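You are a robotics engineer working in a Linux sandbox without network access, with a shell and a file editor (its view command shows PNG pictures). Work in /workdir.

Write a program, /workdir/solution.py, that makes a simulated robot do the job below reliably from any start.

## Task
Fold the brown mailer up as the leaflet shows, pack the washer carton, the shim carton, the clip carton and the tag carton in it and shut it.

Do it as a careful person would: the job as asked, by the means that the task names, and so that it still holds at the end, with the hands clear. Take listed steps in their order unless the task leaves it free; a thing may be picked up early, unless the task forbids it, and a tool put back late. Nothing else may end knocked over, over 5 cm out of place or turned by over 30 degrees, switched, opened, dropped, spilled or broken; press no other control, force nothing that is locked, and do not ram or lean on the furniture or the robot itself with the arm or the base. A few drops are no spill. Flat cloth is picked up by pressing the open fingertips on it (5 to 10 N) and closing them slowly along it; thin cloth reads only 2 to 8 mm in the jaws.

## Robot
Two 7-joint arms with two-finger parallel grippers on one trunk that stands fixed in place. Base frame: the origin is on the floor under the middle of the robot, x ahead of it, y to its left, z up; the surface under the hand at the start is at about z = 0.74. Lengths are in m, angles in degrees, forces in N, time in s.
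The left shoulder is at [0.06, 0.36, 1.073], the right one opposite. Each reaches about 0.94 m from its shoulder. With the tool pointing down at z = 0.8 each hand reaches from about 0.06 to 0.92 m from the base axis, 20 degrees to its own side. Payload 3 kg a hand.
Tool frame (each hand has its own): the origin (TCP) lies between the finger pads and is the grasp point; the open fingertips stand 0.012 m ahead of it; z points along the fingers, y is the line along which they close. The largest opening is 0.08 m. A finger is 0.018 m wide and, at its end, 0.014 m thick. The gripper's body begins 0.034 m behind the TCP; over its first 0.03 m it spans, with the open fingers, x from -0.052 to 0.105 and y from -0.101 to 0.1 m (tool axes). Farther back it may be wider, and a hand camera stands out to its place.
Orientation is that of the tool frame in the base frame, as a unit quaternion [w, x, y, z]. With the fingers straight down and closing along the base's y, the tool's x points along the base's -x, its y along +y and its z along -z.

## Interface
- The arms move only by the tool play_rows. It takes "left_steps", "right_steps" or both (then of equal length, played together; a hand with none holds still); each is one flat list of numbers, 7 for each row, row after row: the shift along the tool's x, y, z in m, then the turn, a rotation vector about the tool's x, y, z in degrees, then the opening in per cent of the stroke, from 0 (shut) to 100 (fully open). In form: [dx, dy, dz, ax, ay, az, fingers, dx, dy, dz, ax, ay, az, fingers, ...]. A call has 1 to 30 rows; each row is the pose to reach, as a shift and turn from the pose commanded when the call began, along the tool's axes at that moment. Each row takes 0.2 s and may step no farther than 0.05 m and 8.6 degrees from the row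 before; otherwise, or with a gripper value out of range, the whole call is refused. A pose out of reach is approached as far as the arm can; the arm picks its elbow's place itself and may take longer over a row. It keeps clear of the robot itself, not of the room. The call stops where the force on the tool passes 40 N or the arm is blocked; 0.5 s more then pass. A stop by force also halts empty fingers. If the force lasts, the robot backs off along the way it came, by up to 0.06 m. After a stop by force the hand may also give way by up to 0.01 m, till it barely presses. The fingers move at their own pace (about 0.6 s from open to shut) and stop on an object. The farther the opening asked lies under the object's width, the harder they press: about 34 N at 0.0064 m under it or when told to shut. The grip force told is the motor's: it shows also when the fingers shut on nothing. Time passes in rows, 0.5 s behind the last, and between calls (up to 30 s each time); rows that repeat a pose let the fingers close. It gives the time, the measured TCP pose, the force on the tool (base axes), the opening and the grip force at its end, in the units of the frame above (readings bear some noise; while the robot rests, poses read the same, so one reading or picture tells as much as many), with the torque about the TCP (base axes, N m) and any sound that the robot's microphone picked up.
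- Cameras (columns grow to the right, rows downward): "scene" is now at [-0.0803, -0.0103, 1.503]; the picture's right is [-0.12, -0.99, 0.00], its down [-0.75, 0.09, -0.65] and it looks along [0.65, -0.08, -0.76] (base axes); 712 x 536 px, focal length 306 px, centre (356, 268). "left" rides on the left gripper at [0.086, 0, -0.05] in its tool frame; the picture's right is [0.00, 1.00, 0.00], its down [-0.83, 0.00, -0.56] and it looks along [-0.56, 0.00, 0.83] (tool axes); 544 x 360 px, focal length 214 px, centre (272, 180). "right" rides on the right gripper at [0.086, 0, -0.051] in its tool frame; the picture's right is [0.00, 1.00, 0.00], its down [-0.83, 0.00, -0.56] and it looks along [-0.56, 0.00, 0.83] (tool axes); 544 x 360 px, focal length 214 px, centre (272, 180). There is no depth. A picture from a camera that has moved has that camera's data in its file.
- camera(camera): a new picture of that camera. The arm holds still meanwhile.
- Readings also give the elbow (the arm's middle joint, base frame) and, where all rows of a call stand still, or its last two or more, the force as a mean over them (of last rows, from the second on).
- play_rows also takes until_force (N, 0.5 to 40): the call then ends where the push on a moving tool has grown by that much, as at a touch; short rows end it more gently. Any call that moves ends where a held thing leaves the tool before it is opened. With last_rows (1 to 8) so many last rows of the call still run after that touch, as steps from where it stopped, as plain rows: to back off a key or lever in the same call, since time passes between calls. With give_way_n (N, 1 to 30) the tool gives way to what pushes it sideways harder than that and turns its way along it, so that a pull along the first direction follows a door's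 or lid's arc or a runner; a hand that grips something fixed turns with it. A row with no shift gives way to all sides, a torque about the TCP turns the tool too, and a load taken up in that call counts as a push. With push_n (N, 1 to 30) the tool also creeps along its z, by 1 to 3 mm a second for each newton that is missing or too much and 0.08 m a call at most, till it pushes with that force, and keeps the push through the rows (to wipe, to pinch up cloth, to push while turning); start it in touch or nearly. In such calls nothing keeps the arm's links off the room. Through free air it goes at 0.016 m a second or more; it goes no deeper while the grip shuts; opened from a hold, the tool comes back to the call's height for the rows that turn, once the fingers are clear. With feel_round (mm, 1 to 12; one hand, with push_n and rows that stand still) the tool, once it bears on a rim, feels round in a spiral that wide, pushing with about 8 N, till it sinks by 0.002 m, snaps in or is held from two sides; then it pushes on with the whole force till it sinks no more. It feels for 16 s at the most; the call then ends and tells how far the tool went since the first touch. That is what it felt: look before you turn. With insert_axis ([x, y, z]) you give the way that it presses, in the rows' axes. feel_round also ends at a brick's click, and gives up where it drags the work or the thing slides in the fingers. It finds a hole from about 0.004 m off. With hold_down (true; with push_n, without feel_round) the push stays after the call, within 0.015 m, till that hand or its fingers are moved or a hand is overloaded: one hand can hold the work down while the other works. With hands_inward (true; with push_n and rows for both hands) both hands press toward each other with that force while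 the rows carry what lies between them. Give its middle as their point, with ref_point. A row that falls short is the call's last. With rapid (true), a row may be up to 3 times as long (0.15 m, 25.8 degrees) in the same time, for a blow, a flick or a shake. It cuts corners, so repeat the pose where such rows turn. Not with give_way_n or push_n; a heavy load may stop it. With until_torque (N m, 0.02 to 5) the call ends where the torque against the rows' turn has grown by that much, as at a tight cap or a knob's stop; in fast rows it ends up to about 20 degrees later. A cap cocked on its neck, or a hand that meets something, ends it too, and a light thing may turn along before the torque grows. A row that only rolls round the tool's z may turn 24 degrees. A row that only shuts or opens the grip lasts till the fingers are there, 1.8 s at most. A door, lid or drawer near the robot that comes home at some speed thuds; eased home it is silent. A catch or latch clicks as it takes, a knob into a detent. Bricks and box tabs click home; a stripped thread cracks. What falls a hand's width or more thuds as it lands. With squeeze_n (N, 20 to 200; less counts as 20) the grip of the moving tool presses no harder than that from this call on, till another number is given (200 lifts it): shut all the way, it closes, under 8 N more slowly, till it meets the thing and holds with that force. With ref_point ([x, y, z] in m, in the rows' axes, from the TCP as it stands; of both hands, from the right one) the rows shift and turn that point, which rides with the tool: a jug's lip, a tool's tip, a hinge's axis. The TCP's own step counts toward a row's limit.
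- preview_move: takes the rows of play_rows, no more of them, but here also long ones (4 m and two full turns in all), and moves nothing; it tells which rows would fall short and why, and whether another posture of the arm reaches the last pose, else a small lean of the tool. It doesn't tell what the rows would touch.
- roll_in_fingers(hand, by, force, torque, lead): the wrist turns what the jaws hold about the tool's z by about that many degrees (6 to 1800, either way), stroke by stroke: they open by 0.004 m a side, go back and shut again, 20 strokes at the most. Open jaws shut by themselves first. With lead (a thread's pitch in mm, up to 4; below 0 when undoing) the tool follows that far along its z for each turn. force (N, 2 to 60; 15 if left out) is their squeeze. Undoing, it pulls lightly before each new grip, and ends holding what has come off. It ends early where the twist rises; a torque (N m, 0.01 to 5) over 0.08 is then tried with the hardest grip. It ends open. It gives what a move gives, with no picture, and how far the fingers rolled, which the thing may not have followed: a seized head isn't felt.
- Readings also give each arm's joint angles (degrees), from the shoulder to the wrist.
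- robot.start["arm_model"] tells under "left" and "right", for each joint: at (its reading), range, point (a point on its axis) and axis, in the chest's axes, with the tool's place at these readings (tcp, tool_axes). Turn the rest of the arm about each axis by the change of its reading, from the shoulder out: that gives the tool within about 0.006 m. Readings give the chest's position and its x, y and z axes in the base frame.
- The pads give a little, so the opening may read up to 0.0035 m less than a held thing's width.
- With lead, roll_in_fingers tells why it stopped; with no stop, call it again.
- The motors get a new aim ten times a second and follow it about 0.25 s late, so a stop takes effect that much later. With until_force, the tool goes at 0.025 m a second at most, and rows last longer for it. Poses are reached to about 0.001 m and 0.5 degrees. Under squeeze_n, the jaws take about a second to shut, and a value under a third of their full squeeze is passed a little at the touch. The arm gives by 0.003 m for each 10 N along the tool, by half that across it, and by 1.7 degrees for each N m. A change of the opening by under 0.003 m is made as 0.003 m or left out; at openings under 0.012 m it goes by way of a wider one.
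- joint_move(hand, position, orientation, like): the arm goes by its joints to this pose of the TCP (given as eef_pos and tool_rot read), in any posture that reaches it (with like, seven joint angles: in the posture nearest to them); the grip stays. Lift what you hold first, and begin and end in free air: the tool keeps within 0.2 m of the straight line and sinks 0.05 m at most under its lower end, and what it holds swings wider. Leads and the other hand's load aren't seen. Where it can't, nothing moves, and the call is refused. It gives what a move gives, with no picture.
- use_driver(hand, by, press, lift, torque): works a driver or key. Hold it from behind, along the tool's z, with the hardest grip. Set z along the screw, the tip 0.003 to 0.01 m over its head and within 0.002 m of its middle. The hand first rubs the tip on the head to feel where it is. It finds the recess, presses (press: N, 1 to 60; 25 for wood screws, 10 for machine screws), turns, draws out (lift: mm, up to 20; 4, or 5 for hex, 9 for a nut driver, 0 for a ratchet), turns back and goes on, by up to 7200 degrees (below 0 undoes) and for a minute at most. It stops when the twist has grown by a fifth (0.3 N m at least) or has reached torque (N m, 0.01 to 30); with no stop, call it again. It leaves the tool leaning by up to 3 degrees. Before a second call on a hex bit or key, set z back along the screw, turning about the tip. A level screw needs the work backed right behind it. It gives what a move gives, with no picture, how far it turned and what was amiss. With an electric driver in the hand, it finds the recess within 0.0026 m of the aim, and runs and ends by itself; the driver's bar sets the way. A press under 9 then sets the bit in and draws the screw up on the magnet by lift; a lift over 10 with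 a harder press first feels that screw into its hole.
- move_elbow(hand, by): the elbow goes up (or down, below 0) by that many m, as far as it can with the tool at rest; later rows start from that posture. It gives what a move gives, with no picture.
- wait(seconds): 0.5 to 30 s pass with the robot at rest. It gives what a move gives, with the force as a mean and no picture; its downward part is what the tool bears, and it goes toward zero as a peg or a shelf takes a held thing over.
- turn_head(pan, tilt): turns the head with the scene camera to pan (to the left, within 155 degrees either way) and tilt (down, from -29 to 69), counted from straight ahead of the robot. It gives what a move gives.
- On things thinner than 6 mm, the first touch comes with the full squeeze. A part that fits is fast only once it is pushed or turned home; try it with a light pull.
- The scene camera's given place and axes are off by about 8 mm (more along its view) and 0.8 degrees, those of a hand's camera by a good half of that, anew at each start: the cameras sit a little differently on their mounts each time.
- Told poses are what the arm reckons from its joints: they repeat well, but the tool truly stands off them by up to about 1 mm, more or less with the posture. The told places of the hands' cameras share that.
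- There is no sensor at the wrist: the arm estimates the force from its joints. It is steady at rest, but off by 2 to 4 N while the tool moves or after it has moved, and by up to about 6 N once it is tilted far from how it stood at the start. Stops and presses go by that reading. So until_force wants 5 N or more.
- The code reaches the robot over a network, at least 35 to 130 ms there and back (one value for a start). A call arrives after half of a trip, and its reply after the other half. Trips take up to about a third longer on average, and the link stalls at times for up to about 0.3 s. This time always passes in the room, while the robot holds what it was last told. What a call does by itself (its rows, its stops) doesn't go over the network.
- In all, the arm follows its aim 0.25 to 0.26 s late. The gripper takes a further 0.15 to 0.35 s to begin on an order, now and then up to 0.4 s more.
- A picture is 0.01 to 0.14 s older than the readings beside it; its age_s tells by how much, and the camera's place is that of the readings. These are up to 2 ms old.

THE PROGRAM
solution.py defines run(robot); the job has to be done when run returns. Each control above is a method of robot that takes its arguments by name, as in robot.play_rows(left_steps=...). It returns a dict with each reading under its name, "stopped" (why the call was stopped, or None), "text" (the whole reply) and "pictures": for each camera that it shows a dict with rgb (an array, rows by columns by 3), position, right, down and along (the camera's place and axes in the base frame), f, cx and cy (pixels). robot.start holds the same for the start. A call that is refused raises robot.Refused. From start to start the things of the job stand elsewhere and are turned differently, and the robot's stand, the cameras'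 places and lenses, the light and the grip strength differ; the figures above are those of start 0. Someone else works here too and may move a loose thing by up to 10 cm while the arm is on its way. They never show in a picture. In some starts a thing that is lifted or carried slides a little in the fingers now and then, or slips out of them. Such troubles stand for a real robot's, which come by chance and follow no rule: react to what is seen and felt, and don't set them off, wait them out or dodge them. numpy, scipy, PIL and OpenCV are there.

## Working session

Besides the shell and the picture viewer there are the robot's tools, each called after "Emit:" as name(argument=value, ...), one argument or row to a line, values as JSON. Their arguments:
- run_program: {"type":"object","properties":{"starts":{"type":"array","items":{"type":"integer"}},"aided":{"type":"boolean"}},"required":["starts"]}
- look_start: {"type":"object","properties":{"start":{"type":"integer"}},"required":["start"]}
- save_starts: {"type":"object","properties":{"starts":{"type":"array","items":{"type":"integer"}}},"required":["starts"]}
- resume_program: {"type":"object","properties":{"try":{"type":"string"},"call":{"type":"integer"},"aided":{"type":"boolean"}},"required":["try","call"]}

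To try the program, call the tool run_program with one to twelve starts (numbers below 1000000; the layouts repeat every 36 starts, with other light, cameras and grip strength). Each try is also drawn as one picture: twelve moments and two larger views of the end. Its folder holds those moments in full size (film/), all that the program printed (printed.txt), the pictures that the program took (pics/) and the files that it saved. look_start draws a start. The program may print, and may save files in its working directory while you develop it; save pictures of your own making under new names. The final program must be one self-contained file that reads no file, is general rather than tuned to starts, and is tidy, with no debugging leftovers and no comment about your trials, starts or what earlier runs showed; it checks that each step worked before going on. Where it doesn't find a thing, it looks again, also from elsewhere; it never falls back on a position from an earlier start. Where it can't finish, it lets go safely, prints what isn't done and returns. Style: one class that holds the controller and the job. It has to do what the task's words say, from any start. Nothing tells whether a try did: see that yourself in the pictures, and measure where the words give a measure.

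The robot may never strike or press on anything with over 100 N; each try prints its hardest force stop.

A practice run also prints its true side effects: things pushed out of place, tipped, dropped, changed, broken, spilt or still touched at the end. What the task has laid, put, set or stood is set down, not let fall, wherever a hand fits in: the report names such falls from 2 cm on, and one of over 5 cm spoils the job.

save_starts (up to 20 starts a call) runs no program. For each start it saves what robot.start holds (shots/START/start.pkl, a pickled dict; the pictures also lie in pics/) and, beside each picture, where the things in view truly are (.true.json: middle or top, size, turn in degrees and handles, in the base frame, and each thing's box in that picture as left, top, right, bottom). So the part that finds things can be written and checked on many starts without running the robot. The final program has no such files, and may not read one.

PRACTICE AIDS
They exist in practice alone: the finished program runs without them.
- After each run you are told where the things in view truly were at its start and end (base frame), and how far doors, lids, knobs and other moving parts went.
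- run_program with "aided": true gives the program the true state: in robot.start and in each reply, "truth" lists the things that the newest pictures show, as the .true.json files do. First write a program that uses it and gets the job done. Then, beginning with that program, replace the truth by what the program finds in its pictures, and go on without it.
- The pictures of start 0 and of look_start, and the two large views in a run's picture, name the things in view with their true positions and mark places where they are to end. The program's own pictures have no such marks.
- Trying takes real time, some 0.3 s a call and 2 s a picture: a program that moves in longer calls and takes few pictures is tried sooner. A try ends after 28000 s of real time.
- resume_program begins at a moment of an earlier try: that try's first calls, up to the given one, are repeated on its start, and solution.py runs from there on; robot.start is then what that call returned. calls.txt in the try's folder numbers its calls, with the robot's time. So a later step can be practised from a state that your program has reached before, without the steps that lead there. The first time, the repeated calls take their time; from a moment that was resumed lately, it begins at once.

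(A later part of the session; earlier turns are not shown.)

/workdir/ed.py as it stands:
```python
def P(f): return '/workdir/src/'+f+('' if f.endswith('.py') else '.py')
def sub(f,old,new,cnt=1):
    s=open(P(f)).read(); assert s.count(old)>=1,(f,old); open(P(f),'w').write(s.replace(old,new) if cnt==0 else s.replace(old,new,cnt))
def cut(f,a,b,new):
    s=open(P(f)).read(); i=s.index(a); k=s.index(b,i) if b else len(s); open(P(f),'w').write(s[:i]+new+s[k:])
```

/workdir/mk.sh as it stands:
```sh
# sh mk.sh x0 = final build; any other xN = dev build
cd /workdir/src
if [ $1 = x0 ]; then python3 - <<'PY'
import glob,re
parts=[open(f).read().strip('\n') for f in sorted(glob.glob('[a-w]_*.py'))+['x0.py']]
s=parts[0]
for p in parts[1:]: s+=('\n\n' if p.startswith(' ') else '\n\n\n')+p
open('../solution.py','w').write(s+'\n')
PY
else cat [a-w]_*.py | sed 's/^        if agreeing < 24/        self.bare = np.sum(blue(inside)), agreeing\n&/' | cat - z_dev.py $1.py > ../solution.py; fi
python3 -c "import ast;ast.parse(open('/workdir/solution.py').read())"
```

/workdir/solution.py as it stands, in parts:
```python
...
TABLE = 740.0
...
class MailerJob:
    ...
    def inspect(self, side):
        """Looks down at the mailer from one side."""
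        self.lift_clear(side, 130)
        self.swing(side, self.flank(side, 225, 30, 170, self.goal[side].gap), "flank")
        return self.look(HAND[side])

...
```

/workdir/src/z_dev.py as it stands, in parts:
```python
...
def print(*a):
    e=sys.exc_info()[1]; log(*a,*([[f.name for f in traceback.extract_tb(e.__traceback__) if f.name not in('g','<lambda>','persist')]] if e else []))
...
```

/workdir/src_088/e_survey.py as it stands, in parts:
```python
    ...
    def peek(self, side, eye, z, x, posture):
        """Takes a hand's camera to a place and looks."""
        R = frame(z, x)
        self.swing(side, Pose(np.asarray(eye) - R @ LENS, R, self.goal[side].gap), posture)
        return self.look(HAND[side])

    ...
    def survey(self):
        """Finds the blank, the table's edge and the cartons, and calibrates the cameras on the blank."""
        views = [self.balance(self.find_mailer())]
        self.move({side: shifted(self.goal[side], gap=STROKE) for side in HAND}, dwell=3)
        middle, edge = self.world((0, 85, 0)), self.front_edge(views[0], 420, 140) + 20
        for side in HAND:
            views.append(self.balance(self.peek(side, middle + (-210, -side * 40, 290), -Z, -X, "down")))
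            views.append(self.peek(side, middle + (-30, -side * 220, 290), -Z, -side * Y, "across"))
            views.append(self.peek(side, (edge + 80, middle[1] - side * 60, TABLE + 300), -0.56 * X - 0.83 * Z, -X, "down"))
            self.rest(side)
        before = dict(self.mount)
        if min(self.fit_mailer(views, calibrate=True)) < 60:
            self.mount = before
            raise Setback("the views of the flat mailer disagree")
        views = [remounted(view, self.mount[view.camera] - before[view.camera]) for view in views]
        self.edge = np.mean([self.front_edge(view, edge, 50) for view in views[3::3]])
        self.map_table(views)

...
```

```bash
cd /workdir && sed -n 860,1250p solution.py
```

```text
    def hold_front(self, side):
        """Has this hand pinch the raised front wall, and the other let go of it."""
        if self.hold and self.hold[0] == side:
            return
        if not self.hold:
            self.read_folds(self.size_up(), {"front": range(20, 100, 2)})
        angle, u = self.fold["front"], self.hold[1] + side * 128 if self.hold else side * 60.0
        self.swing(side, self.front_grip(angle, gap=32, hold=(side, side * 150, 190)), "wall")
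        self.move({side: [self.front_grip(angle, gap=32, hold=(side, u, height)) for height in (110, 54)]}, step=20)
        self.jaws(side, 0)
        self.check_pinch(side, "front wall")
        self.let_go_front()
        self.hold = (side, u, 54.0)

    def let_go_front(self):
        if self.hold:
            (side, u, _), self.hold = self.hold, None
            self.jaws(side, 10)
            self.jaws(side, 28)
            self.move({side: [self.front_grip(self.fold["front"], gap=28, hold=(side, *spot))
                              for spot in ((u, 110), (side * 170, 190))]}, step=25)

    def reseat_front(self):
        """Sets the held mailer down and takes the front wall anew, since it may have slid in the fingers."""
        side, u, _ = self.hold
        self.check_pinch(side, "front wall")
        with suppress(Setback):
            self.turn_front(self.fold["front"])
        self.jaws(side, 10)
        self.hold = (side, u, 52.0)
        self.move({side: self.front_grip(self.fold["front"], gap=10)}, step=5)
        self.jaws(side, 0)
        self.check_pinch(side, "front wall")

    def turn_front(self, end):
        angles = np.linspace(self.fold["front"], end, int(abs(end - self.fold["front"]) // 12) + 2)[1:]
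        self.fold["front"] = end
        self.move({self.hold[0]: [self.front_grip(angle) for angle in angles]}, twist=6)

    def carry_to(self, x):
        """Slides the mailer by its held front wall to this distance from the robot."""
        self.origin, self.yaw = np.array([x, self.bench, TABLE]), -90.0
        self.move({self.hold[0]: self.front_grip(self.fold["front"])}, step=15, twist=5, dwell=1)

    # ------------------------------------------------------------------ back wall

    def wing_grip(self, floor, back, lid, gap, u=112.0):
        """The right hand at the flat right wing; the angles are those of the panels to the table."""
        spot = np.array([u, -FLOOR, SKIN]) + 2 * FLOOR * ray(floor) + WALL * ray(back) + 42 * ray(lid)
        c, s = cos_sin(20)
        return self.at(spot, -c * X - s * ray(lid), ray(lid), gap, TCP)

    def raise_back(self):
        """Tips the blank over the table's edge to get hold of a wing, and lifts the back wall by it."""
        overhang, tilt = 45.0, 32.0
        back, lid = self.fold["back"], self.fold["back"] + self.fold["lid"]

        def tipped(pose, angle):
            c, s = cos_sin(angle)
            return shifted(pose, self.axes @ np.array([0, overhang * (1 - c), -overhang * s]))

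        def beside_wing(u):
            return tipped(self.wing_grip(tilt, tilt + back, tilt + lid, 64, u), tilt)

        self.carry_to(self.edge + FLOOR - overhang)
        self.locate([self.look("right")])
        self.swing(RIGHT, shifted(beside_wing(215), 86 * Z), "flap")
        self.move({LEFT: [tipped(self.front_grip(80), angle) for angle in (10, 20, tilt)], RIGHT: beside_wing(190)},
                  dwell=1)
        self.move({RIGHT: beside_wing(112)}, step=20)
        self.jaws(RIGHT, 0)
        self.check_pinch(RIGHT, "lid wing")
        self.fold["back"] = 60.0
        stages = [np.maximum(stage, stage[0] + np.array([0, back, lid]))
                  for stage in ((15, 40, 40), (0, 60, 60), (0, 90, 85), (0, 110, 85), (0, 128, 85))]
        self.move({LEFT: [tipped(self.front_grip(76), stage[0]) for stage in stages],
                   RIGHT: [tipped(self.wing_grip(*stage, 0), stage[0]) for stage in stages]},
                  step=8, twist=4)
        self.fold["front"] = 76

    def crease_back(self, depth=160):
        """Presses the back wall far over by the held wing, so that it springs back to upright."""
        self.move({LEFT: self.front_grip(66), RIGHT: self.wing_grip(0, 136, 85, 0)}, step=4, twist=4)
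        self.fold["front"] = 66
        asked = 136.0
        for _ in range(40):
            _, v, w = self.local(self.measured(RIGHT).p) - 42 * ray(85)
            if np.degrees(np.arctan2(w - SKIN, v - FLOOR)) >= depth:
                break
            push = self.force(RIGHT)[2]
            if push < 24:
                asked = min(depth + 10, asked + (3 if push < 16 else 1.5))
            self.move({RIGHT: self.wing_grip(0, asked, 85, 0)}, step=2, dwell=2)
        self.wait(6)
        self.move({RIGHT: [self.wing_grip(0, *angles, 0) for angles in ((135, 88), (115, 100), (104, 106))]},
                  step=10, twist=4, dwell=15)
        self.move({RIGHT: self.wing_grip(0, 93, 80, 0)}, step=10, twist=4, dwell=1)
        self.jaws(RIGHT, 48)
        self.move({RIGHT: self.wing_grip(0, 93, 80, 48, u=220)}, step=20)
        self.fold.update({"back": 89.0, "lid": -18.0, "back ear+": -35.0, "back ear-": -35.0})

    # ------------------------------------------------------------------ ears and side walls

    def flank(self, side, u, v, w, gap):
        """A hand reaching in from one side, nearly level, its jaws closing along v."""
        return self.at((side * u, v, w), inward(side, 72), Z, gap)

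    def fold_ear(self, side, end):
        """Sweeps an ear in and squeezes it against its wall; end is +1 at the back, -1 in front."""
        def pose(u, inner, gap, w=40):
            return self.flank(side, u, end * (inner + gap / 2), w, gap)

        behind = 119 if end > 0 else 99
        self.move({side: [pose(180, behind, 50, 80), pose(165, behind, 50), pose(126, behind, 50)]})
        sweep = []
        for angle in (-30, 0, 25, 45, 60, 75, 90):
            c, s = cos_sin(angle)
            inner = FLOOR - 42 * s + SKIN * c + 14
            gap = 50 if angle < 50 else max(62 - inner + (90 - angle) / 3, 20)
            sweep.append(pose(95 + 42 * c + SKIN * s + 2 * (angle > 0), inner, gap))
        self.move({side: sweep}, step=10)
        self.move({side: [pose(97, 31, 37), pose(70, 31, 37)]}, step=8, dwell=1)
        self.move({side: pose(70, 44, 17)}, step=3, dwell=3)
        self.wait(5)
        self.move({side: [pose(70, 31, 32), pose(125, 31, 32), pose(170, 31, 32, 70)]}, step=12)
        self.fold[part("back ear" if end > 0 else "front ear", side)] = 90.0

    def raise_side(self, side):
        """Lifts the mailer a little, hooks a finger under the side panel and bends it upright."""
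        def hook(u, v, w):
            return self.at((side * u, v, w), inward(side, 50), Z, 60, np.array([9, 0, 12]))

        def arc(angle):
            c, s = cos_sin(angle)
            return hook(98 + 115 * c, -81 + angle / 6, 115 * s)

        self.move({-side: self.front_grip(90, lift=30), side: hook(255, -81, 60)}, step=20)
        self.move({side: [hook(245, -81, 17), hook(213, -81, 17)]}, step=15)
        self.check_pinch(-side, "front wall")
        self.move({-side: [self.front_grip(90, lift) for lift in (20, 0, 0)],
                   side: [arc(angle) for angle in (15, 25, 35)]}, step=10)
        self.move({side: [arc(angle) for angle in (45, 55, 65, 75, 82, 88)]}, step=12, dwell=8)
        self.move({side: [arc(75), arc(60), hook(230, -67, 110)]})
        self.fold[part("side", side)] = 50.0

    def rolling_grip(self, side, u, w, tilt, gap):
        """A hand astride the side wall, given by the tip of its inner finger."""
        c, s = cos_sin(tilt)
        return self.at((side * (u + gap / 2 * c), 0, w - gap / 2 * s), inward(side, tilt), -Y, gap)

    def roll_side(self, side):
        """Pushes the side panel upright and rolls its lining over the ears."""
        if self.fold[part("lining", side)]:
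            ways = [([(235, 150, 20, 55), (140, 140, 50, 80), (125, 89, 50, 80)], 25),
                    ([(89, 96, 50, 80), (69, 106, 50, 80), (50, 110, 50, 80), (49, 70, 20, 55)], 10)]
        else:
            ways = [([(235, 150, 20, 55), (235, 110, 20, 55), (215, 75, 20, 55)], 30),
                    ([(112 + 112 * c, 112 * s, 20, 55) for c, s in map(cos_sin, (45, 60, 75, 90))], 15),
                    ([(u, w, 20, 55) for u, w in ((92, 108), (72, 98), (57, 84), (49, 70))], 12)]
        for way, step in ways:
            self.move({side: [self.rolling_grip(side, *stage) for stage in way]}, step=step)
        self.fold.update({part(name, side): 90.0 for name in ("side", "rim", "lining")})

    def lock_side(self, side):
        """Folds the lining down and works its tabs into the floor's slots. Tells whether both clicked."""
        middle = 94.5

        def astride(w, gap, tilt=0.0, out=0.0):
            return self.at((side * (middle + out), 0, w), inward(side, tilt), -Y, gap)

        way = ((49, 70, 20, 55), (55, 52, 10, 46), (62, 38, 3, 39), (64, 24, 0, 37))
        self.move({side: [self.rolling_grip(side, *stage) for stage in way]}, step=6)
        for _ in range(3):
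            # Jaws that lean outward lift the lining as they shut, so that its tabs do not wedge on the floor.
            self.move({side: astride(25, 30, -10, -6.5)}, step=4, twist=4, dwell=3)
            unloaded = self.force(-side)
            self.move({side: astride(25, 0, -10, 1)}, step=2, dwell=5)
            self.move({side: astride(25, 0)}, twist=3, dwell=2)
            # Jaws that are off the wall's middle push the box sideways against the holding hand.
            middle -= np.clip((self.force(-side) - unloaded) @ self.axes @ (side * X) / 2.5, -4, 4)
            if self.measured(side).gap < 11:
                break
        for w in (18, 17, 18.5, 16, 17.5, 15):
            # Under the palm's press, shutting and opening the jaws sweeps the tabs over their slots.
            self.move({side: astride(25, 14)}, step=3, dwell=3)
            self.move({side: astride(w, 14)}, step=2, dwell=2)
            self.move({side: astride(w, 0)}, dwell=5)
            self.move({side: astride(w - 2, 13)}, dwell=5)
            if self.sounds.count("click") >= 2:
                self.move({side: astride(12, 13)}, step=2, dwell=8)
                break
        self.move({side: astride(25, 13)}, step=3)
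        self.jaws(side, 25)
        self.move({side: [astride(110, 25), astride(140, 25, out=90)]})
        return self.sounds.count("click") >= 2

    # ------------------------------------------------------------------ cartons

    def nearer_hand(self, name):
        return min(HAND, key=lambda side: span(side, self.cartons[name].p))

    def cluttered(self, name):
        """The cells that something other than this carton and the flat blank stands on."""
        others = painted([cuboid(carton) for other, carton in self.cartons.items() if other != name])
        return others | (~self.free & (MAP[..., 0] > self.edge + 12) & (MAP[..., 1] < self.left - 12))

    def carton_pose(self, carton, grip, height, gap):
        """The hand over a carton, its fingertips at this height above the table."""
        along = turn(Z, carton.yaw + grip.heading) @ X
        c, s = cos_sin(grip.tilt)
        R = frame(-c * Z - s * along, along)
        return Pose(carton.p + grip.offset * along + height * Z - R @ TIP, R, gap)

    def carton_grip(self, name, across, offset):
        """A grip with the carton's long (0) or short (1) measure between the jaws, leaning if it is far."""
        carton, side = self.cartons[name], self.nearer_hand(name)
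        home = unit((SHOULDER * (1, -side, 0) - carton.p) * (1, 1, 0))
        heading = min((90 * (1 - across) + extra for extra in (0, 180)),
                      key=lambda angle: abs(wrap(carton.yaw + angle - 180)))
        along = turn(Z, carton.yaw + heading) @ X
        lack = max(0.0, span(side, carton.p + offset * along) - REACH)
        return Grip(side, heading, offset, min(lack / 3.0 / max(along @ home, 0.1), 90), carton.size[across])

    def under_hand(self, name, grip, length, width):
        """How many cluttered cells lie within these distances of the TCP, along the tool's x and y."""
        pose = self.carton_pose(self.cartons[name], grip, 0, 0)
        corners = [pose.p + pose.R @ (a * length, b * width, 0) for a in (-1, 1) for b in (-1, 1)]
        return np.sum(painted([corners]) & self.cluttered(name))

    def grip_risk(self, name, grip):
        """How much the fingers, and less so the hand's body, would stand over other things."""
        zones = ((12, grip.width / 2 + 25, 10), (14, grip.width / 2 + 32, 1), (30, 105, 0.1))
        return (sum(weight * self.under_hand(name, grip, length, width) for length, width, weight in zones)
                + abs(grip.offset) / 5 + (grip.width > 40) + grip.tilt / 5 + 30 * max(0, grip.tilt - 28))

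    def far(self, name):
        return span(self.nearer_hand(name), self.cartons[name].p) > REACH - 5

    def parking_place(self, name, barred, unwanted):
        """The nearest free place outside the barred cells and, if it can be, outside the unwanted."""
        carton, side = self.cartons[name], self.nearer_hand(name)
        cost = np.linalg.norm(MAP - carton.p, axis=2) + 1000 * widened(unwanted, 32, 20)
        cost += 2000 * widened(self.cluttered(name), 60, 48) + 3 * np.maximum(span(side, MAP) - REACH + 100, 0)
        cost[widened(barred | self.cluttered(name) | ~self.free, 36, 24)] = np.inf
        cost[(side * (self.bench - MAP[..., 1]) < 0) | (span(side, MAP) > REACH - 15)] = np.inf
        if np.isinf(cost.min()):
            raise Setback(f"there is no room to set the {name} carton aside")
        return MAP[np.unravel_index(cost.argmin(), cost.shape)].copy()

    def travel(self, side, pose):
        """Takes an empty hand, fingers down, to a pose: over the cartons and round the open lid."""
        if self.locked and self.local(self.goal[side].p)[1] > FLOOR and np.linalg.norm(self.goal[side].p - pose.p) > 60:
            self.rest(side)
        self.lift_clear(side)
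        self.swing(side, shifted(pose, max(0, TABLE + 235 - pose.p[2]) * Z), "down")
        self.move({side: pose}, step=40)

    def make_room(self, side, pose):
        """Slides the box along the table's edge if it stands where a hand or its forearm has to come down."""
        hand = painted([pose.p + np.array([(x, y, 0) for x in xs for y in (-half, half)]) @ pose.R.T
                        for xs, half in (((-32, 32), 102), ((-55, 108), 22))])
        ahead = unit((pose.p - SHOULDER * (1, -side, 1)) * (1, 1, 0))
        forearm = painted([[pose.p + along * ahead + side * bulge * np.cross(Z, ahead)
                            for along in (-200, -30) for bulge in (-60, 155)]])

        def in_the_way(origin, yaw, margin):
            panels = dict(zip(PANELS, outlines(self.fold, origin, yaw)))
            return (side * (origin[1] - pose.p[1]) < 0 or np.any(painted(panels.values(), margin) & hand)
                    or np.any(painted([panels["lid"], panels["tuck"]], margin) & forearm))

        if not in_the_way(self.origin, self.yaw, 6):
            return
        for y in sorted(np.arange(self.bench - 220, self.left - 110, 10), key=lambda y: abs(y - self.origin[1])):
            place = np.array([self.edge + 90, y, TABLE])
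            track = painted([[end + (v, u, 0) for end in (self.origin, place) for u in (-104, 104) for v in (-64, 64)]])
            if not in_the_way(place, -90, 18) and not np.any(track & self.cluttered(None)):
                return self.slide_box(place)
        raise Setback("the box is in the arm's way")

    def pick_up(self, name, grip, depth):
        """Grips a carton after a close look. Fails if it no longer lies as it was last seen."""
        side, carton, gap = grip.side, self.cartons[name], grip.width + 18
        if self.locked:
            self.make_room(side, self.carton_pose(carton, grip, 0, gap))
        self.rest(-side)
        self.travel(side, self.carton_pose(carton, grip, carton.size[2] + 65, gap))
        view = self.look(HAND[side])
        share, seen = trace_carton(name, view, carton)
        if share < 0.65:
            if not self.note_carton(name, view):
                self.search_carton(name)
            return False
        self.cartons[name] = seen
        if np.linalg.norm(seen.p - carton.p) > 14 or seen.size[2] != carton.size[2]:
            return False
        self.move({side: self.carton_pose(seen, grip, seen.size[2] + 8, gap)})
        if self.move({side: self.carton_pose(seen, grip, seen.size[2] - depth, gap)}, step=5, until_force=9):
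            self.move({side: shifted(self.goal[side], 75 * Z)})
        elif abs(self.jaws(side, 0, squeeze_n=20) - grip.width) < 4.5:
            return True
        else:
            self.release(side, gap)
        return False

    def release(self, side, gap):
        self.jaws(side, gap, squeeze_n=200)
        self.move({side: shifted(self.goal[side], 75 * Z)})

    def holds(self, grip):
        return abs(self.jaws(grip.side, 0) - grip.width) < 6

    def carry(self, name, grip, way, end):
        """Carries the held carton along a way, lowers it to its end and lets go.

        Tells whether it arrived or slipped out. After any other setback it is taken back first.
        """
        side = grip.side
        way = [self.goal[side], *way]
        try:
            self.move({side: way}, twist=7, carrying=True)
            self.move({side: end}, step=5, carrying=True, until_force=9)
            if self.measured(side).p[2] > end.p[2] + 7:
                raise Blocked(f"the {name} carton met something on its way down")
            return self.holds(grip)
        except Setback:
            if not self.holds(grip):
                return False
            here = self.goal[side]
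            passed = max(2, np.argmin([np.linalg.norm(pose.p - here.p) for pose in way]))
            self.move({side: [shifted(here, (way[passed].p[2] + 10 - here.p[2]) * Z), *way[passed - 1:0:-1]]},
                      twist=7, carrying=True)
            self.move({side: way[0]}, step=5, carrying=True, until_force=9)
            raise
        finally:
            self.cartons[name] = self.cartons[name]._replace(p=self.goal[side].p * (1, 1, 0) + TABLE * Z)
            self.release(side, grip.width + 6)

    def park(self, name, barred, unwanted):
        """Sets a carton down, square to the table, at a place where it is out of the way."""
        grip = min((self.carton_grip(name, *way) for way in ((1, 0), (1, 15), (1, -15), (0, 0))),
                   key=lambda option: self.grip_risk(name, option))
        if grip.tilt > 34:
            raise Setback(f"the {name} carton lies out of reach")
        place = self.parking_place(name, barred, unwanted)
        if not self.pick_up(name, grip, 12.5):
            return
        carton = self.cartons[name]
        low = carton.size[2] - 12.5
        askew = wrap(carton.yaw + grip.heading - 180)
        if grip.heading % 180:
            askew -= 90 * np.sign(askew)
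        parked = carton._replace(p=place, yaw=carton.yaw - askew)
        way = [self.carton_pose(spot, grip, low + 24, 0) for spot in (carton, parked)]
        if self.carry(name, grip, way, self.carton_pose(parked, grip, low + 0.5, 0)):
            self.cartons[name] = parked
        else:
            self.search_carton(name)

    def clear_away(self, barred, unwanted):
        """Parks the cartons that lie far off or on the barred cells, the farthest first."""
        for _ in range(14):
            astray = [name for name, carton in self.cartons.items()
                      if self.far(name) or np.any(painted([cuboid(carton)]) & barred)]
            if not astray:
                return
            self.park(max(astray, key=lambda name: self.cartons[name].p[0]), barred, unwanted)
        raise Setback("the cartons cannot be cleared out of the way")

    def stow(self, name, grip, u, v):
        """Takes a carton round the open lid and lays it in the box, then looks where it lies."""
        self.rest(-grip.side)
        self.confirm_place([self.look("scene")], 9)
        if not self.pick_up(name, grip, 9):
            return
        carton, side = self.cartons[name], grip.side
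        low = carton.size[2] - 9
        start = self.local(carton.p)

        def over(u, v, w, tilt=0.0):
            return self.at((u, v, w), inward(-np.sign(u), tilt), -Y, 0)

        wide = side * max(265, abs(start[0])) if start[1] > 30 else start[0]
        way = [self.carton_pose(carton, grip, low + 26, 0), over(wide, start[1], low + 26),
               over(wide, min(start[1], 0), low + 26), over(side * 205, -5, low + 28),
               over(side * 160, -5, low + 78), over(u, v, low + 78, 5)]
        # The hand's body stays above the walls; its lean keeps the outer finger off the side wall.
        try:
            self.carry(name, grip, way, over(u, v, max(25.5, low + 6), 5))
        except Blocked:
            self.slot += 1
```

```bash
cd /workdir && sed -n 1250,1625p solution.py; awk 'length>120 {print FILENAME": "FNR": "length}' solution.py
```

```text
            self.slot += 1
            raise
        self.search_carton(name)

    def boxed(self, name):
        return np.all(np.abs(self.local(self.cartons[name].p)[:2]) < (90, FLOOR))

    def lies_inside(self, name):
        """Whether a hand's camera, raised over the box, sees the carton's colour on the floor."""
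        side = min(HAND, key=lambda side: np.linalg.norm(self.goal[side].p - self.origin))
        self.rest(-side)
        self.travel(side, self.at((side * 20, 5, 150), -Z, -Y, 60))
        view = self.look(HAND[side])
        self.move({side: self.at((side * 270, -10, 170), -Z, -Y, 60)}, step=45)
        with suppress(Setback):
            self.locate([view])
        spots = self.world([[(u, v, 21) for u in np.arange(-88, 88, 1.0)] for v in np.arange(-56, 56, 1.0)])
        tones = sample(view.tones, project(view, spots))
        beside_label = cv2.dilate(pale(tones).astype(np.uint8), np.ones((9, 9), np.uint8)) > 0
        return np.sum(coloured(tones, name) & beside_label) > 120 or np.sum(coloured(tones, name, 1.7)) > 250

    # ------------------------------------------------------------------ flaps and lid

    @property
    def lean(self):
        """The lid's angle from +v: 90 upright, 180 shut."""
        return 90 + self.fold["lid"]

    def wall_grip(self, side, gap, w=30.0, out=0.0):
        return self.at((side * (94.5 + out), -30, w), -Z, -Y, gap)

    def hold_wall(self, side):
        """Steadies the box by one of its double side walls."""
        self.lift_clear(side)
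        self.swing(side, self.wall_grip(side, 34, 230, 90), "down")
        self.move({side: [self.wall_grip(side, 34, 110), self.wall_grip(side, 34)]}, step=20)
        self.jaws(side, 0)
        self.check_pinch(side, "side wall", 7, 13)

    def leave_wall(self, side):
        """Lets go of a side wall. The grip lifts its tabs a little, so the palm presses them home again."""
        self.jaws(side, 13)
        self.move({side: self.wall_grip(side, 13, 23)}, step=4, dwell=1)
        self.move({side: self.wall_grip(side, 13, 14)}, step=1.5, dwell=4)
        self.move({side: self.wall_grip(side, 13)}, step=4)
        self.jaws(side, 30)
        self.move({side: [self.wall_grip(side, 30, 100), self.wall_grip(side, 30, 140, 160)]}, step=25)

    def slide_box(self, place):
        """Draws the box by a side wall to a place, and turns it square to the table."""
        side = LEFT if place[1] > self.origin[1] else RIGHT
        self.rest(-side)
        self.hold_wall(side)
        self.origin, self.yaw = place, -90.0
        self.move({side: self.wall_grip(side, 0)}, step=10, twist=3, dwell=1)
        self.leave_wall(side)
        self.size_up()

    def fold_tuck(self, side):
        """Pinches the tuck flap from the side and bends it so far that it stays springy."""
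        c, s = cos_sin(25)

        def pose(angle, gap, out=0.0):
            along = ray(self.lean + angle)
            z = -side * c * X - s * along
            return self.at(on_lid(self.lean, side * 64, LID) + 36 * along - out * z, z, along, gap, TCP)

        now = self.fold["tuck"]
        self.lift_clear(side)
        self.swing(side, pose(now, 60, 90), "flap")
        self.move({side: [pose(now, 60, 60), pose(now, 60)]}, step=20)
        self.jaws(side, 0)
        self.check_pinch(side, "tuck flap")
        self.move({side: [pose(angle, 0) for angle in np.linspace(now, 115, 9)[1:]]}, twist=5, dwell=20)
        self.move({side: [pose(angle, 0) for angle in (100, 85, 70)]})
        self.jaws(side, 30)
        self.move({side: [pose(70, 30, 90), shifted(pose(70, 30, 90), self.axes @ (side * 70 * X))]}, step=25)
        self.fold["tuck"] = 65.0

    def fold_wing(self, side):
        """Sweeps a wing of the lid in and squeezes it against the lid, so that it springs back to square."""
        c, s = cos_sin(10)
        along = ray(self.lean)

        def pose(u, front, gap):
            return self.at(on_lid(self.lean, side * u, 50, front - gap / 2), -side * c * X - s * along, along, gap)

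        self.swing(side, pose(220, -20, 40), "flap")
        self.move({side: [pose(170, -28, 40), pose(125, -28, 40)]}, step=20)
        sweep = ((125, 15, 40), (121, 28, 44), (111, 37, 52), (99, 42, 56), (87, 43, 56), (72, 38, 50), (58, 28, 38))
        self.move({side: [pose(*stage) for stage in sweep]}, step=7, dwell=1)
        self.move({side: pose(58, 7.5, 9)}, step=3, dwell=3)
        self.wait(6)
        self.move({side: [pose(58, 24, 30), pose(125, 24, 30), pose(215, 24, 30)]}, step=12)
        self.fold[part("wing", side)] = 98.0

    def clamp(self, side):
        """Holds the box down by two fingertips on the outer edge of a side wall."""
        def pose(u, w):
            return self.at((side * u, 10, w), inward(side, 40), side * X, 60)

        self.lift_clear(side)
        self.swing(side, pose(180, 170), "clamp")
        self.move({side: [pose(150, 130), pose(100, 80), pose(100, 74)]}, step=20, dwell=2)
        unloaded = self.force(side)[2]
        for w in (66, 63, 61, 59, 57, 55):
            self.move({side: pose(100, w)}, step=4, dwell=2)
            if self.force(side)[2] - unloaded > 13:
                return
        raise Setback("the side wall was not felt under the clamping hand")

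    def stand_lid(self, side):
        """Pushes the lid past upright from behind, so that it then stands about upright."""
        def pose(lean, back=0.0, up=0.0):
            return self.at(on_lid(lean, side * 20, 104, -SKIN) + (0, 9 + back, up), -Z, -Y, 0)

        self.lift_clear(side)
        self.swing(side, pose(self.lean, 30, 110), "down")
        self.move({side: pose(self.lean, 30)}, step=25)
        self.move({side: [pose(lean) for lean in np.linspace(self.lean, 116, 6)]}, step=10, dwell=18)
        self.move({side: [pose(100), pose(85, 10), pose(85, 20, 100)]}, step=15)
        self.fold["lid"] = 5.0

    def shut_lid(self, side):
        """Takes lid and tuck flap in the fork of the open jaws, steers the flap in and presses the lid home."""
        gap = 40.0

        def pose(lean, slant, along, out=0.0, back=0.0):
            tip = on_lid(lean, -side * 20, along, -SKIN - back) + gap / 2 * ray(slant + 90) + out * ray(slant)
            return self.at(tip, -ray(slant), side * X, gap)

        def fork(lean, slant, tuck, **clearance):
            (c, s), (c_tuck, s_tuck) = cos_sin(lean - slant), cos_sin(tuck)
            return pose(lean, slant, LID - gap * s + (SKIN + (gap * c - SKIN) * c_tuck) / s_tuck, **clearance)

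        start = min(self.lean, 140)
        slant = min(start - 18, 105)
        self.swing(side, fork(start, slant, 90, out=110), "across")
        self.move({side: [fork(start, slant, 90, out=50, back=4), fork(start, slant, 90, out=10, back=4),
                          fork(start, slant, 95, back=1)]}, step=10)
        self.move({side: [fork(*stage) for stage in ((105, 82, 92), (120, 94, 92), (135, 104, 96))
                          if stage[0] > start + 3]}, step=10)
        self.move({side: [fork(*stage) for stage in ((141, 108, 106), (146, 110, 114), (151, 110, 114),
                                                     (156, 110, 113), (161, 110, 108))]}, step=4)
        self.move({side: [pose(*stage) for stage in ((165, 100, 76), (170, 90, 76), (175, 90, 74))]}, step=5)
        for lean, along in ((178, 72), (180, 70), (182, 70), (184, 70)):
            self.move({side: pose(lean, 90, along)}, step=4, dwell=2)
            if self.force(side)[2] > 22:
                break
        self.wait(6)
        self.move({side: pose(184, 90, 70, out=100)}, step=12)
        self.fold.update({"lid": 90.0, "tuck": 90.0})

    def is_shut(self):
        """Whether a close look from the side shows the lid down and the tuck flap inside."""
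        self.move({RIGHT: [self.flank(RIGHT, 200, -10, 100, STROKE), self.flank(RIGHT, 150, -10, 45, STROKE)]})
        views = [self.look("right")]
        self.move({RIGHT: self.flank(RIGHT, 225, 30, 170, STROKE)})
        if not 87 <= self.read_folds(views, {"lid": range(60, 94)}) <= 91:
            return False
        return all(self.edge_evidence(views, {**self.fold, "tuck": angle}, ["tuck"]) < 9 for angle in range(0, 50, 4))

    # ------------------------------------------------------------------ the stages of the job
    # Each stage looks first, does what is missing, and tells whether it has been seen to be complete.

    def bring_blank(self):
        """Clears the way and slides the blank to where its front wall hangs over the table's edge."""
        self.survey()
        target = np.array([self.edge + 90, self.bench, TABLE])
        room = painted([[target + (v, u, 0) for u in (-wide, wide) for v in (-150, deep)]
                        for wide, deep in ((345, -55), (300, 175), (160, 245), (110, 330))], 6)
        swept = []
        for share in np.linspace(0, 1, 16):
            origin, yaw = self.origin + share * (target - self.origin), self.yaw + share * wrap(-90 - self.yaw)
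            swept += outlines(FLAT, origin, yaw)
            swept.append(origin + np.array([(u, v, 0) for u in (-195, 195) for v in (-90, 90)]) @ turn(Z, yaw).T)
        self.clear_away(painted(swept, 8), room)
        self.rest()
        self.slide_blank(target, -90.0)
        self.clear_away(room, room)
        return True

    def front_wall(self):
        """Folds the front wall well past upright and keeps hold of it."""
        if not self.hold and self.fold["front"] < 25:
            self.fold["front"] = 0.0
            self.size_up()
            if abs(self.origin[0] - self.edge - 90) > 6 or abs(wrap(self.yaw + 90)) > 3:
                self.bring_blank()
                return False
            self.fork_front()
        self.hold_front(LEFT)
        self.turn_front(126)
        self.wait(8)
        self.check_pinch(LEFT, "front wall")
        return True

    def back_wall(self):
        self.hold_front(LEFT)
        self.turn_front(80)
        if self.fold["back"]:
            self.carry_to(self.edge + 90)
            if self.read_folds(self.size_up(RIGHT), {"back": range(0, 98, 3), "lid": range(-33, 7, 3)}) >= 80:
                return True
        self.raise_back()
        self.crease_back()
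        return False

    def present(self, side):
        """Has the other hand hold the box at the working place, ready for this one. Gives this one's views."""
        self.hold_front(-side)
        self.turn_front(90)
        views = self.size_up(side)
        if abs(self.origin[0] - self.edge - 90) + 5 * abs(wrap(self.yaw + 90)) < 10:
            return views
        self.carry_to(self.edge + 90)
        return self.size_up(side)

    def ears(self, side):
        views = self.present(side)
        pending = [end for end, name in ((1, "back ear"), (-1, "front ear"))
                   if self.read_folds(views, {part(name, side): range(-60, 120, 3)}) < 78]
        for end in pending:
            self.fold_ear(side, end)
        self.sounds = ""
        return not pending

    def side_wall(self, side):
        self.hold_front(-side)
        self.turn_front(90)
        if self.fold[part("side", side)] < 30:
            self.present(side)
            self.raise_side(side)
            self.check_pinch(-side, "front wall")
        if self.read_folds([self.inspect(side), self.look("scene")], {part("side", side): range(0, 95, 3)}) < 30:
            return False
        self.roll_side(side)
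        if not self.lock_side(side):
            return False
        self.fold["back"] = 90.0
        self.locked += ["front", "back", part("side", side), part("rim", side)]
        return True

    def free_box(self):
        """Lets go of the erected box and measures it and its lid. Gives the views."""
        self.let_go_front()
        views = self.size_up()
        self.read_folds(views, {"lid": np.arange(-50, 93, 1.5)})
        return views

    def stand_back(self):
        self.free_box()
        self.rest()
        return True

    def packing(self, name):
        """Lays a carton in the box, where they lie in two rows of two."""
        u, v, offset = SLOTS[self.slot % len(SLOTS)]
        grip = self.carton_grip(name, 0, offset)
        if self.boxed(name):
            self.search_carton(name)
        elif self.far(name) or grip.tilt or self.under_hand(name, grip, 12, grip.width / 2 + 24) > 1:
            box = painted([self.world([(u, v, 0) for u in (-230, 230) for v in (-110, 500)])])
            self.park(name, box, box)
        else:
            self.stow(name, grip, u, v)
        if not self.boxed(name):
            return False
        del self.cartons[name]
        self.slot += 1
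        return True

    def centred_box(self):
        """Measures the box and, while it is open, brings it back if it has strayed. Gives the views."""
        views, place = self.free_box(), np.array([self.edge + 95, self.bench, TABLE])
        in_place = np.linalg.norm(self.origin - place) < 30 and abs(wrap(self.yaw + 90)) < 6
        if in_place or self.fold["lid"] > 20:
            return views
        self.slide_box(place)
        return self.free_box()

    def tuck_flap(self):
        if self.read_folds(self.centred_box(), {"tuck": range(-15, 120, 3)}) > 48:
            return True
        self.hold_wall(LEFT)
        self.fold_tuck(RIGHT)
        self.leave_wall(LEFT)
        return False

    def wings(self):
        views = self.centred_box()
        for side in (RIGHT, LEFT):
            if self.read_folds(views, {part("wing", side): range(-15, 125, 3)}) < 84:
                self.hold_wall(-side)
                self.fold_wing(side)
                self.leave_wall(-side)
                return False
        return True

    def closing(self):
        self.centred_box()
        self.clamp(LEFT)
        if self.fold["lid"] < -3:
            self.stand_lid(RIGHT)
            self.read_folds([self.inspect(RIGHT)], {"lid": np.arange(-30, 40, 1.5)})
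        self.shut_lid(RIGHT)
        self.move({LEFT: shifted(self.goal[LEFT], self.axes @ (-40, 0, 60))})
        self.free_box()
        return self.fold["lid"] > 84 and self.is_shut()

    # ------------------------------------------------------------------ the job

    def recover(self):
        """Gets the hands free after a setback and finds the mailer anew."""
        for side in HAND:
            if not self.hold or side != self.hold[0]:
                self.withdraw(side)
        if self.hold:
            with suppress(Setback):
                self.reseat_front()
                self.confirm_place([self.inspect(-self.hold[0])], 25)
                return
            self.let_go_front()
        self.find_mailer()
        if self.fold["front"] > 25:
            self.size_up()

    def persist(self, stage):
        """Repeats a stage till it is complete. Tells whether it got so far."""
        upset = False
        for _ in range(9):
            try:
                if upset:
                    self.recover()
                upset = False
                if stage():
                    return True
            except Setback as setback:
                print("Setback:", setback)
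                upset = True
        return False

    def stages(self):
        return [
            ("bringing the blank to the table's edge", self.bring_blank),
            ("folding up the front wall", self.front_wall),
            ("folding up the back wall", self.back_wall),
            ("folding in the right ears", partial(self.ears, RIGHT)),
            ("locking the right side wall", partial(self.side_wall, RIGHT)),
            ("folding in the left ears", partial(self.ears, LEFT)),
            ("locking the left side wall", partial(self.side_wall, LEFT)),
            ("letting go of the box", self.stand_back),
            *((f"packing the {name} carton", partial(self.packing, name)) for name in HUES),
            ("folding the tuck flap", self.tuck_flap),
            ("folding the lid's wings", self.wings),
            ("shutting the lid", self.closing)]

    def work(self, stages):
        while stages and self.persist(stages[0][1]):
            del stages[0]
        for side in HAND:
            with suppress(Setback):
                if stages:
                    self.withdraw(side)
                self.rest(side)
        print("Not done: " + "; ".join(name for name, _ in stages) if stages else "The mailer is packed and shut.")


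def run(robot):
    job = MailerJob(robot)
    job.work(job.stages())
solution.py: 716: 124
```

```bash
cd /workdir && python3 - <<'PY'
from ed import *
import inspect
print(inspect.getsource(sub))
PY
python3 - <<'PY'
f='/workdir/src/e_survey.py'
s=open(f).read()
old='''            views.append(self.peek(side, (edge + 80, middle[1] - side * 60, TABLE + 300), -0.56 * X - 0.83 * Z, -X, "down"))
'''
new='''            over_edge = (edge + 80, middle[1] - side * 60, TABLE + 300)
            views.append(self.peek(side, over_edge, -0.56 * X - 0.83 * Z, -X, "down"))
'''
assert s.count(old)==1
open(f,'w').write(s.replace(old,new))
PY
sh mk.sh x0; python3 lint.py; awk 'length>120' solution.py | wc -l; wc -l solution.py; cp -r src src_096; md5sum solution.py
```

```text
def sub(f,old,new,cnt=1):
    s=open(P(f)).read(); assert s.count(old)>=1,(f,old); open(P(f),'w').write(s.replace(old,new) if cnt==0 else s.replace(old,new,cnt))

undefined set()
attrs set()
0
1621 solution.py
9f507530f229141742d71899b2de9042  solution.py
```

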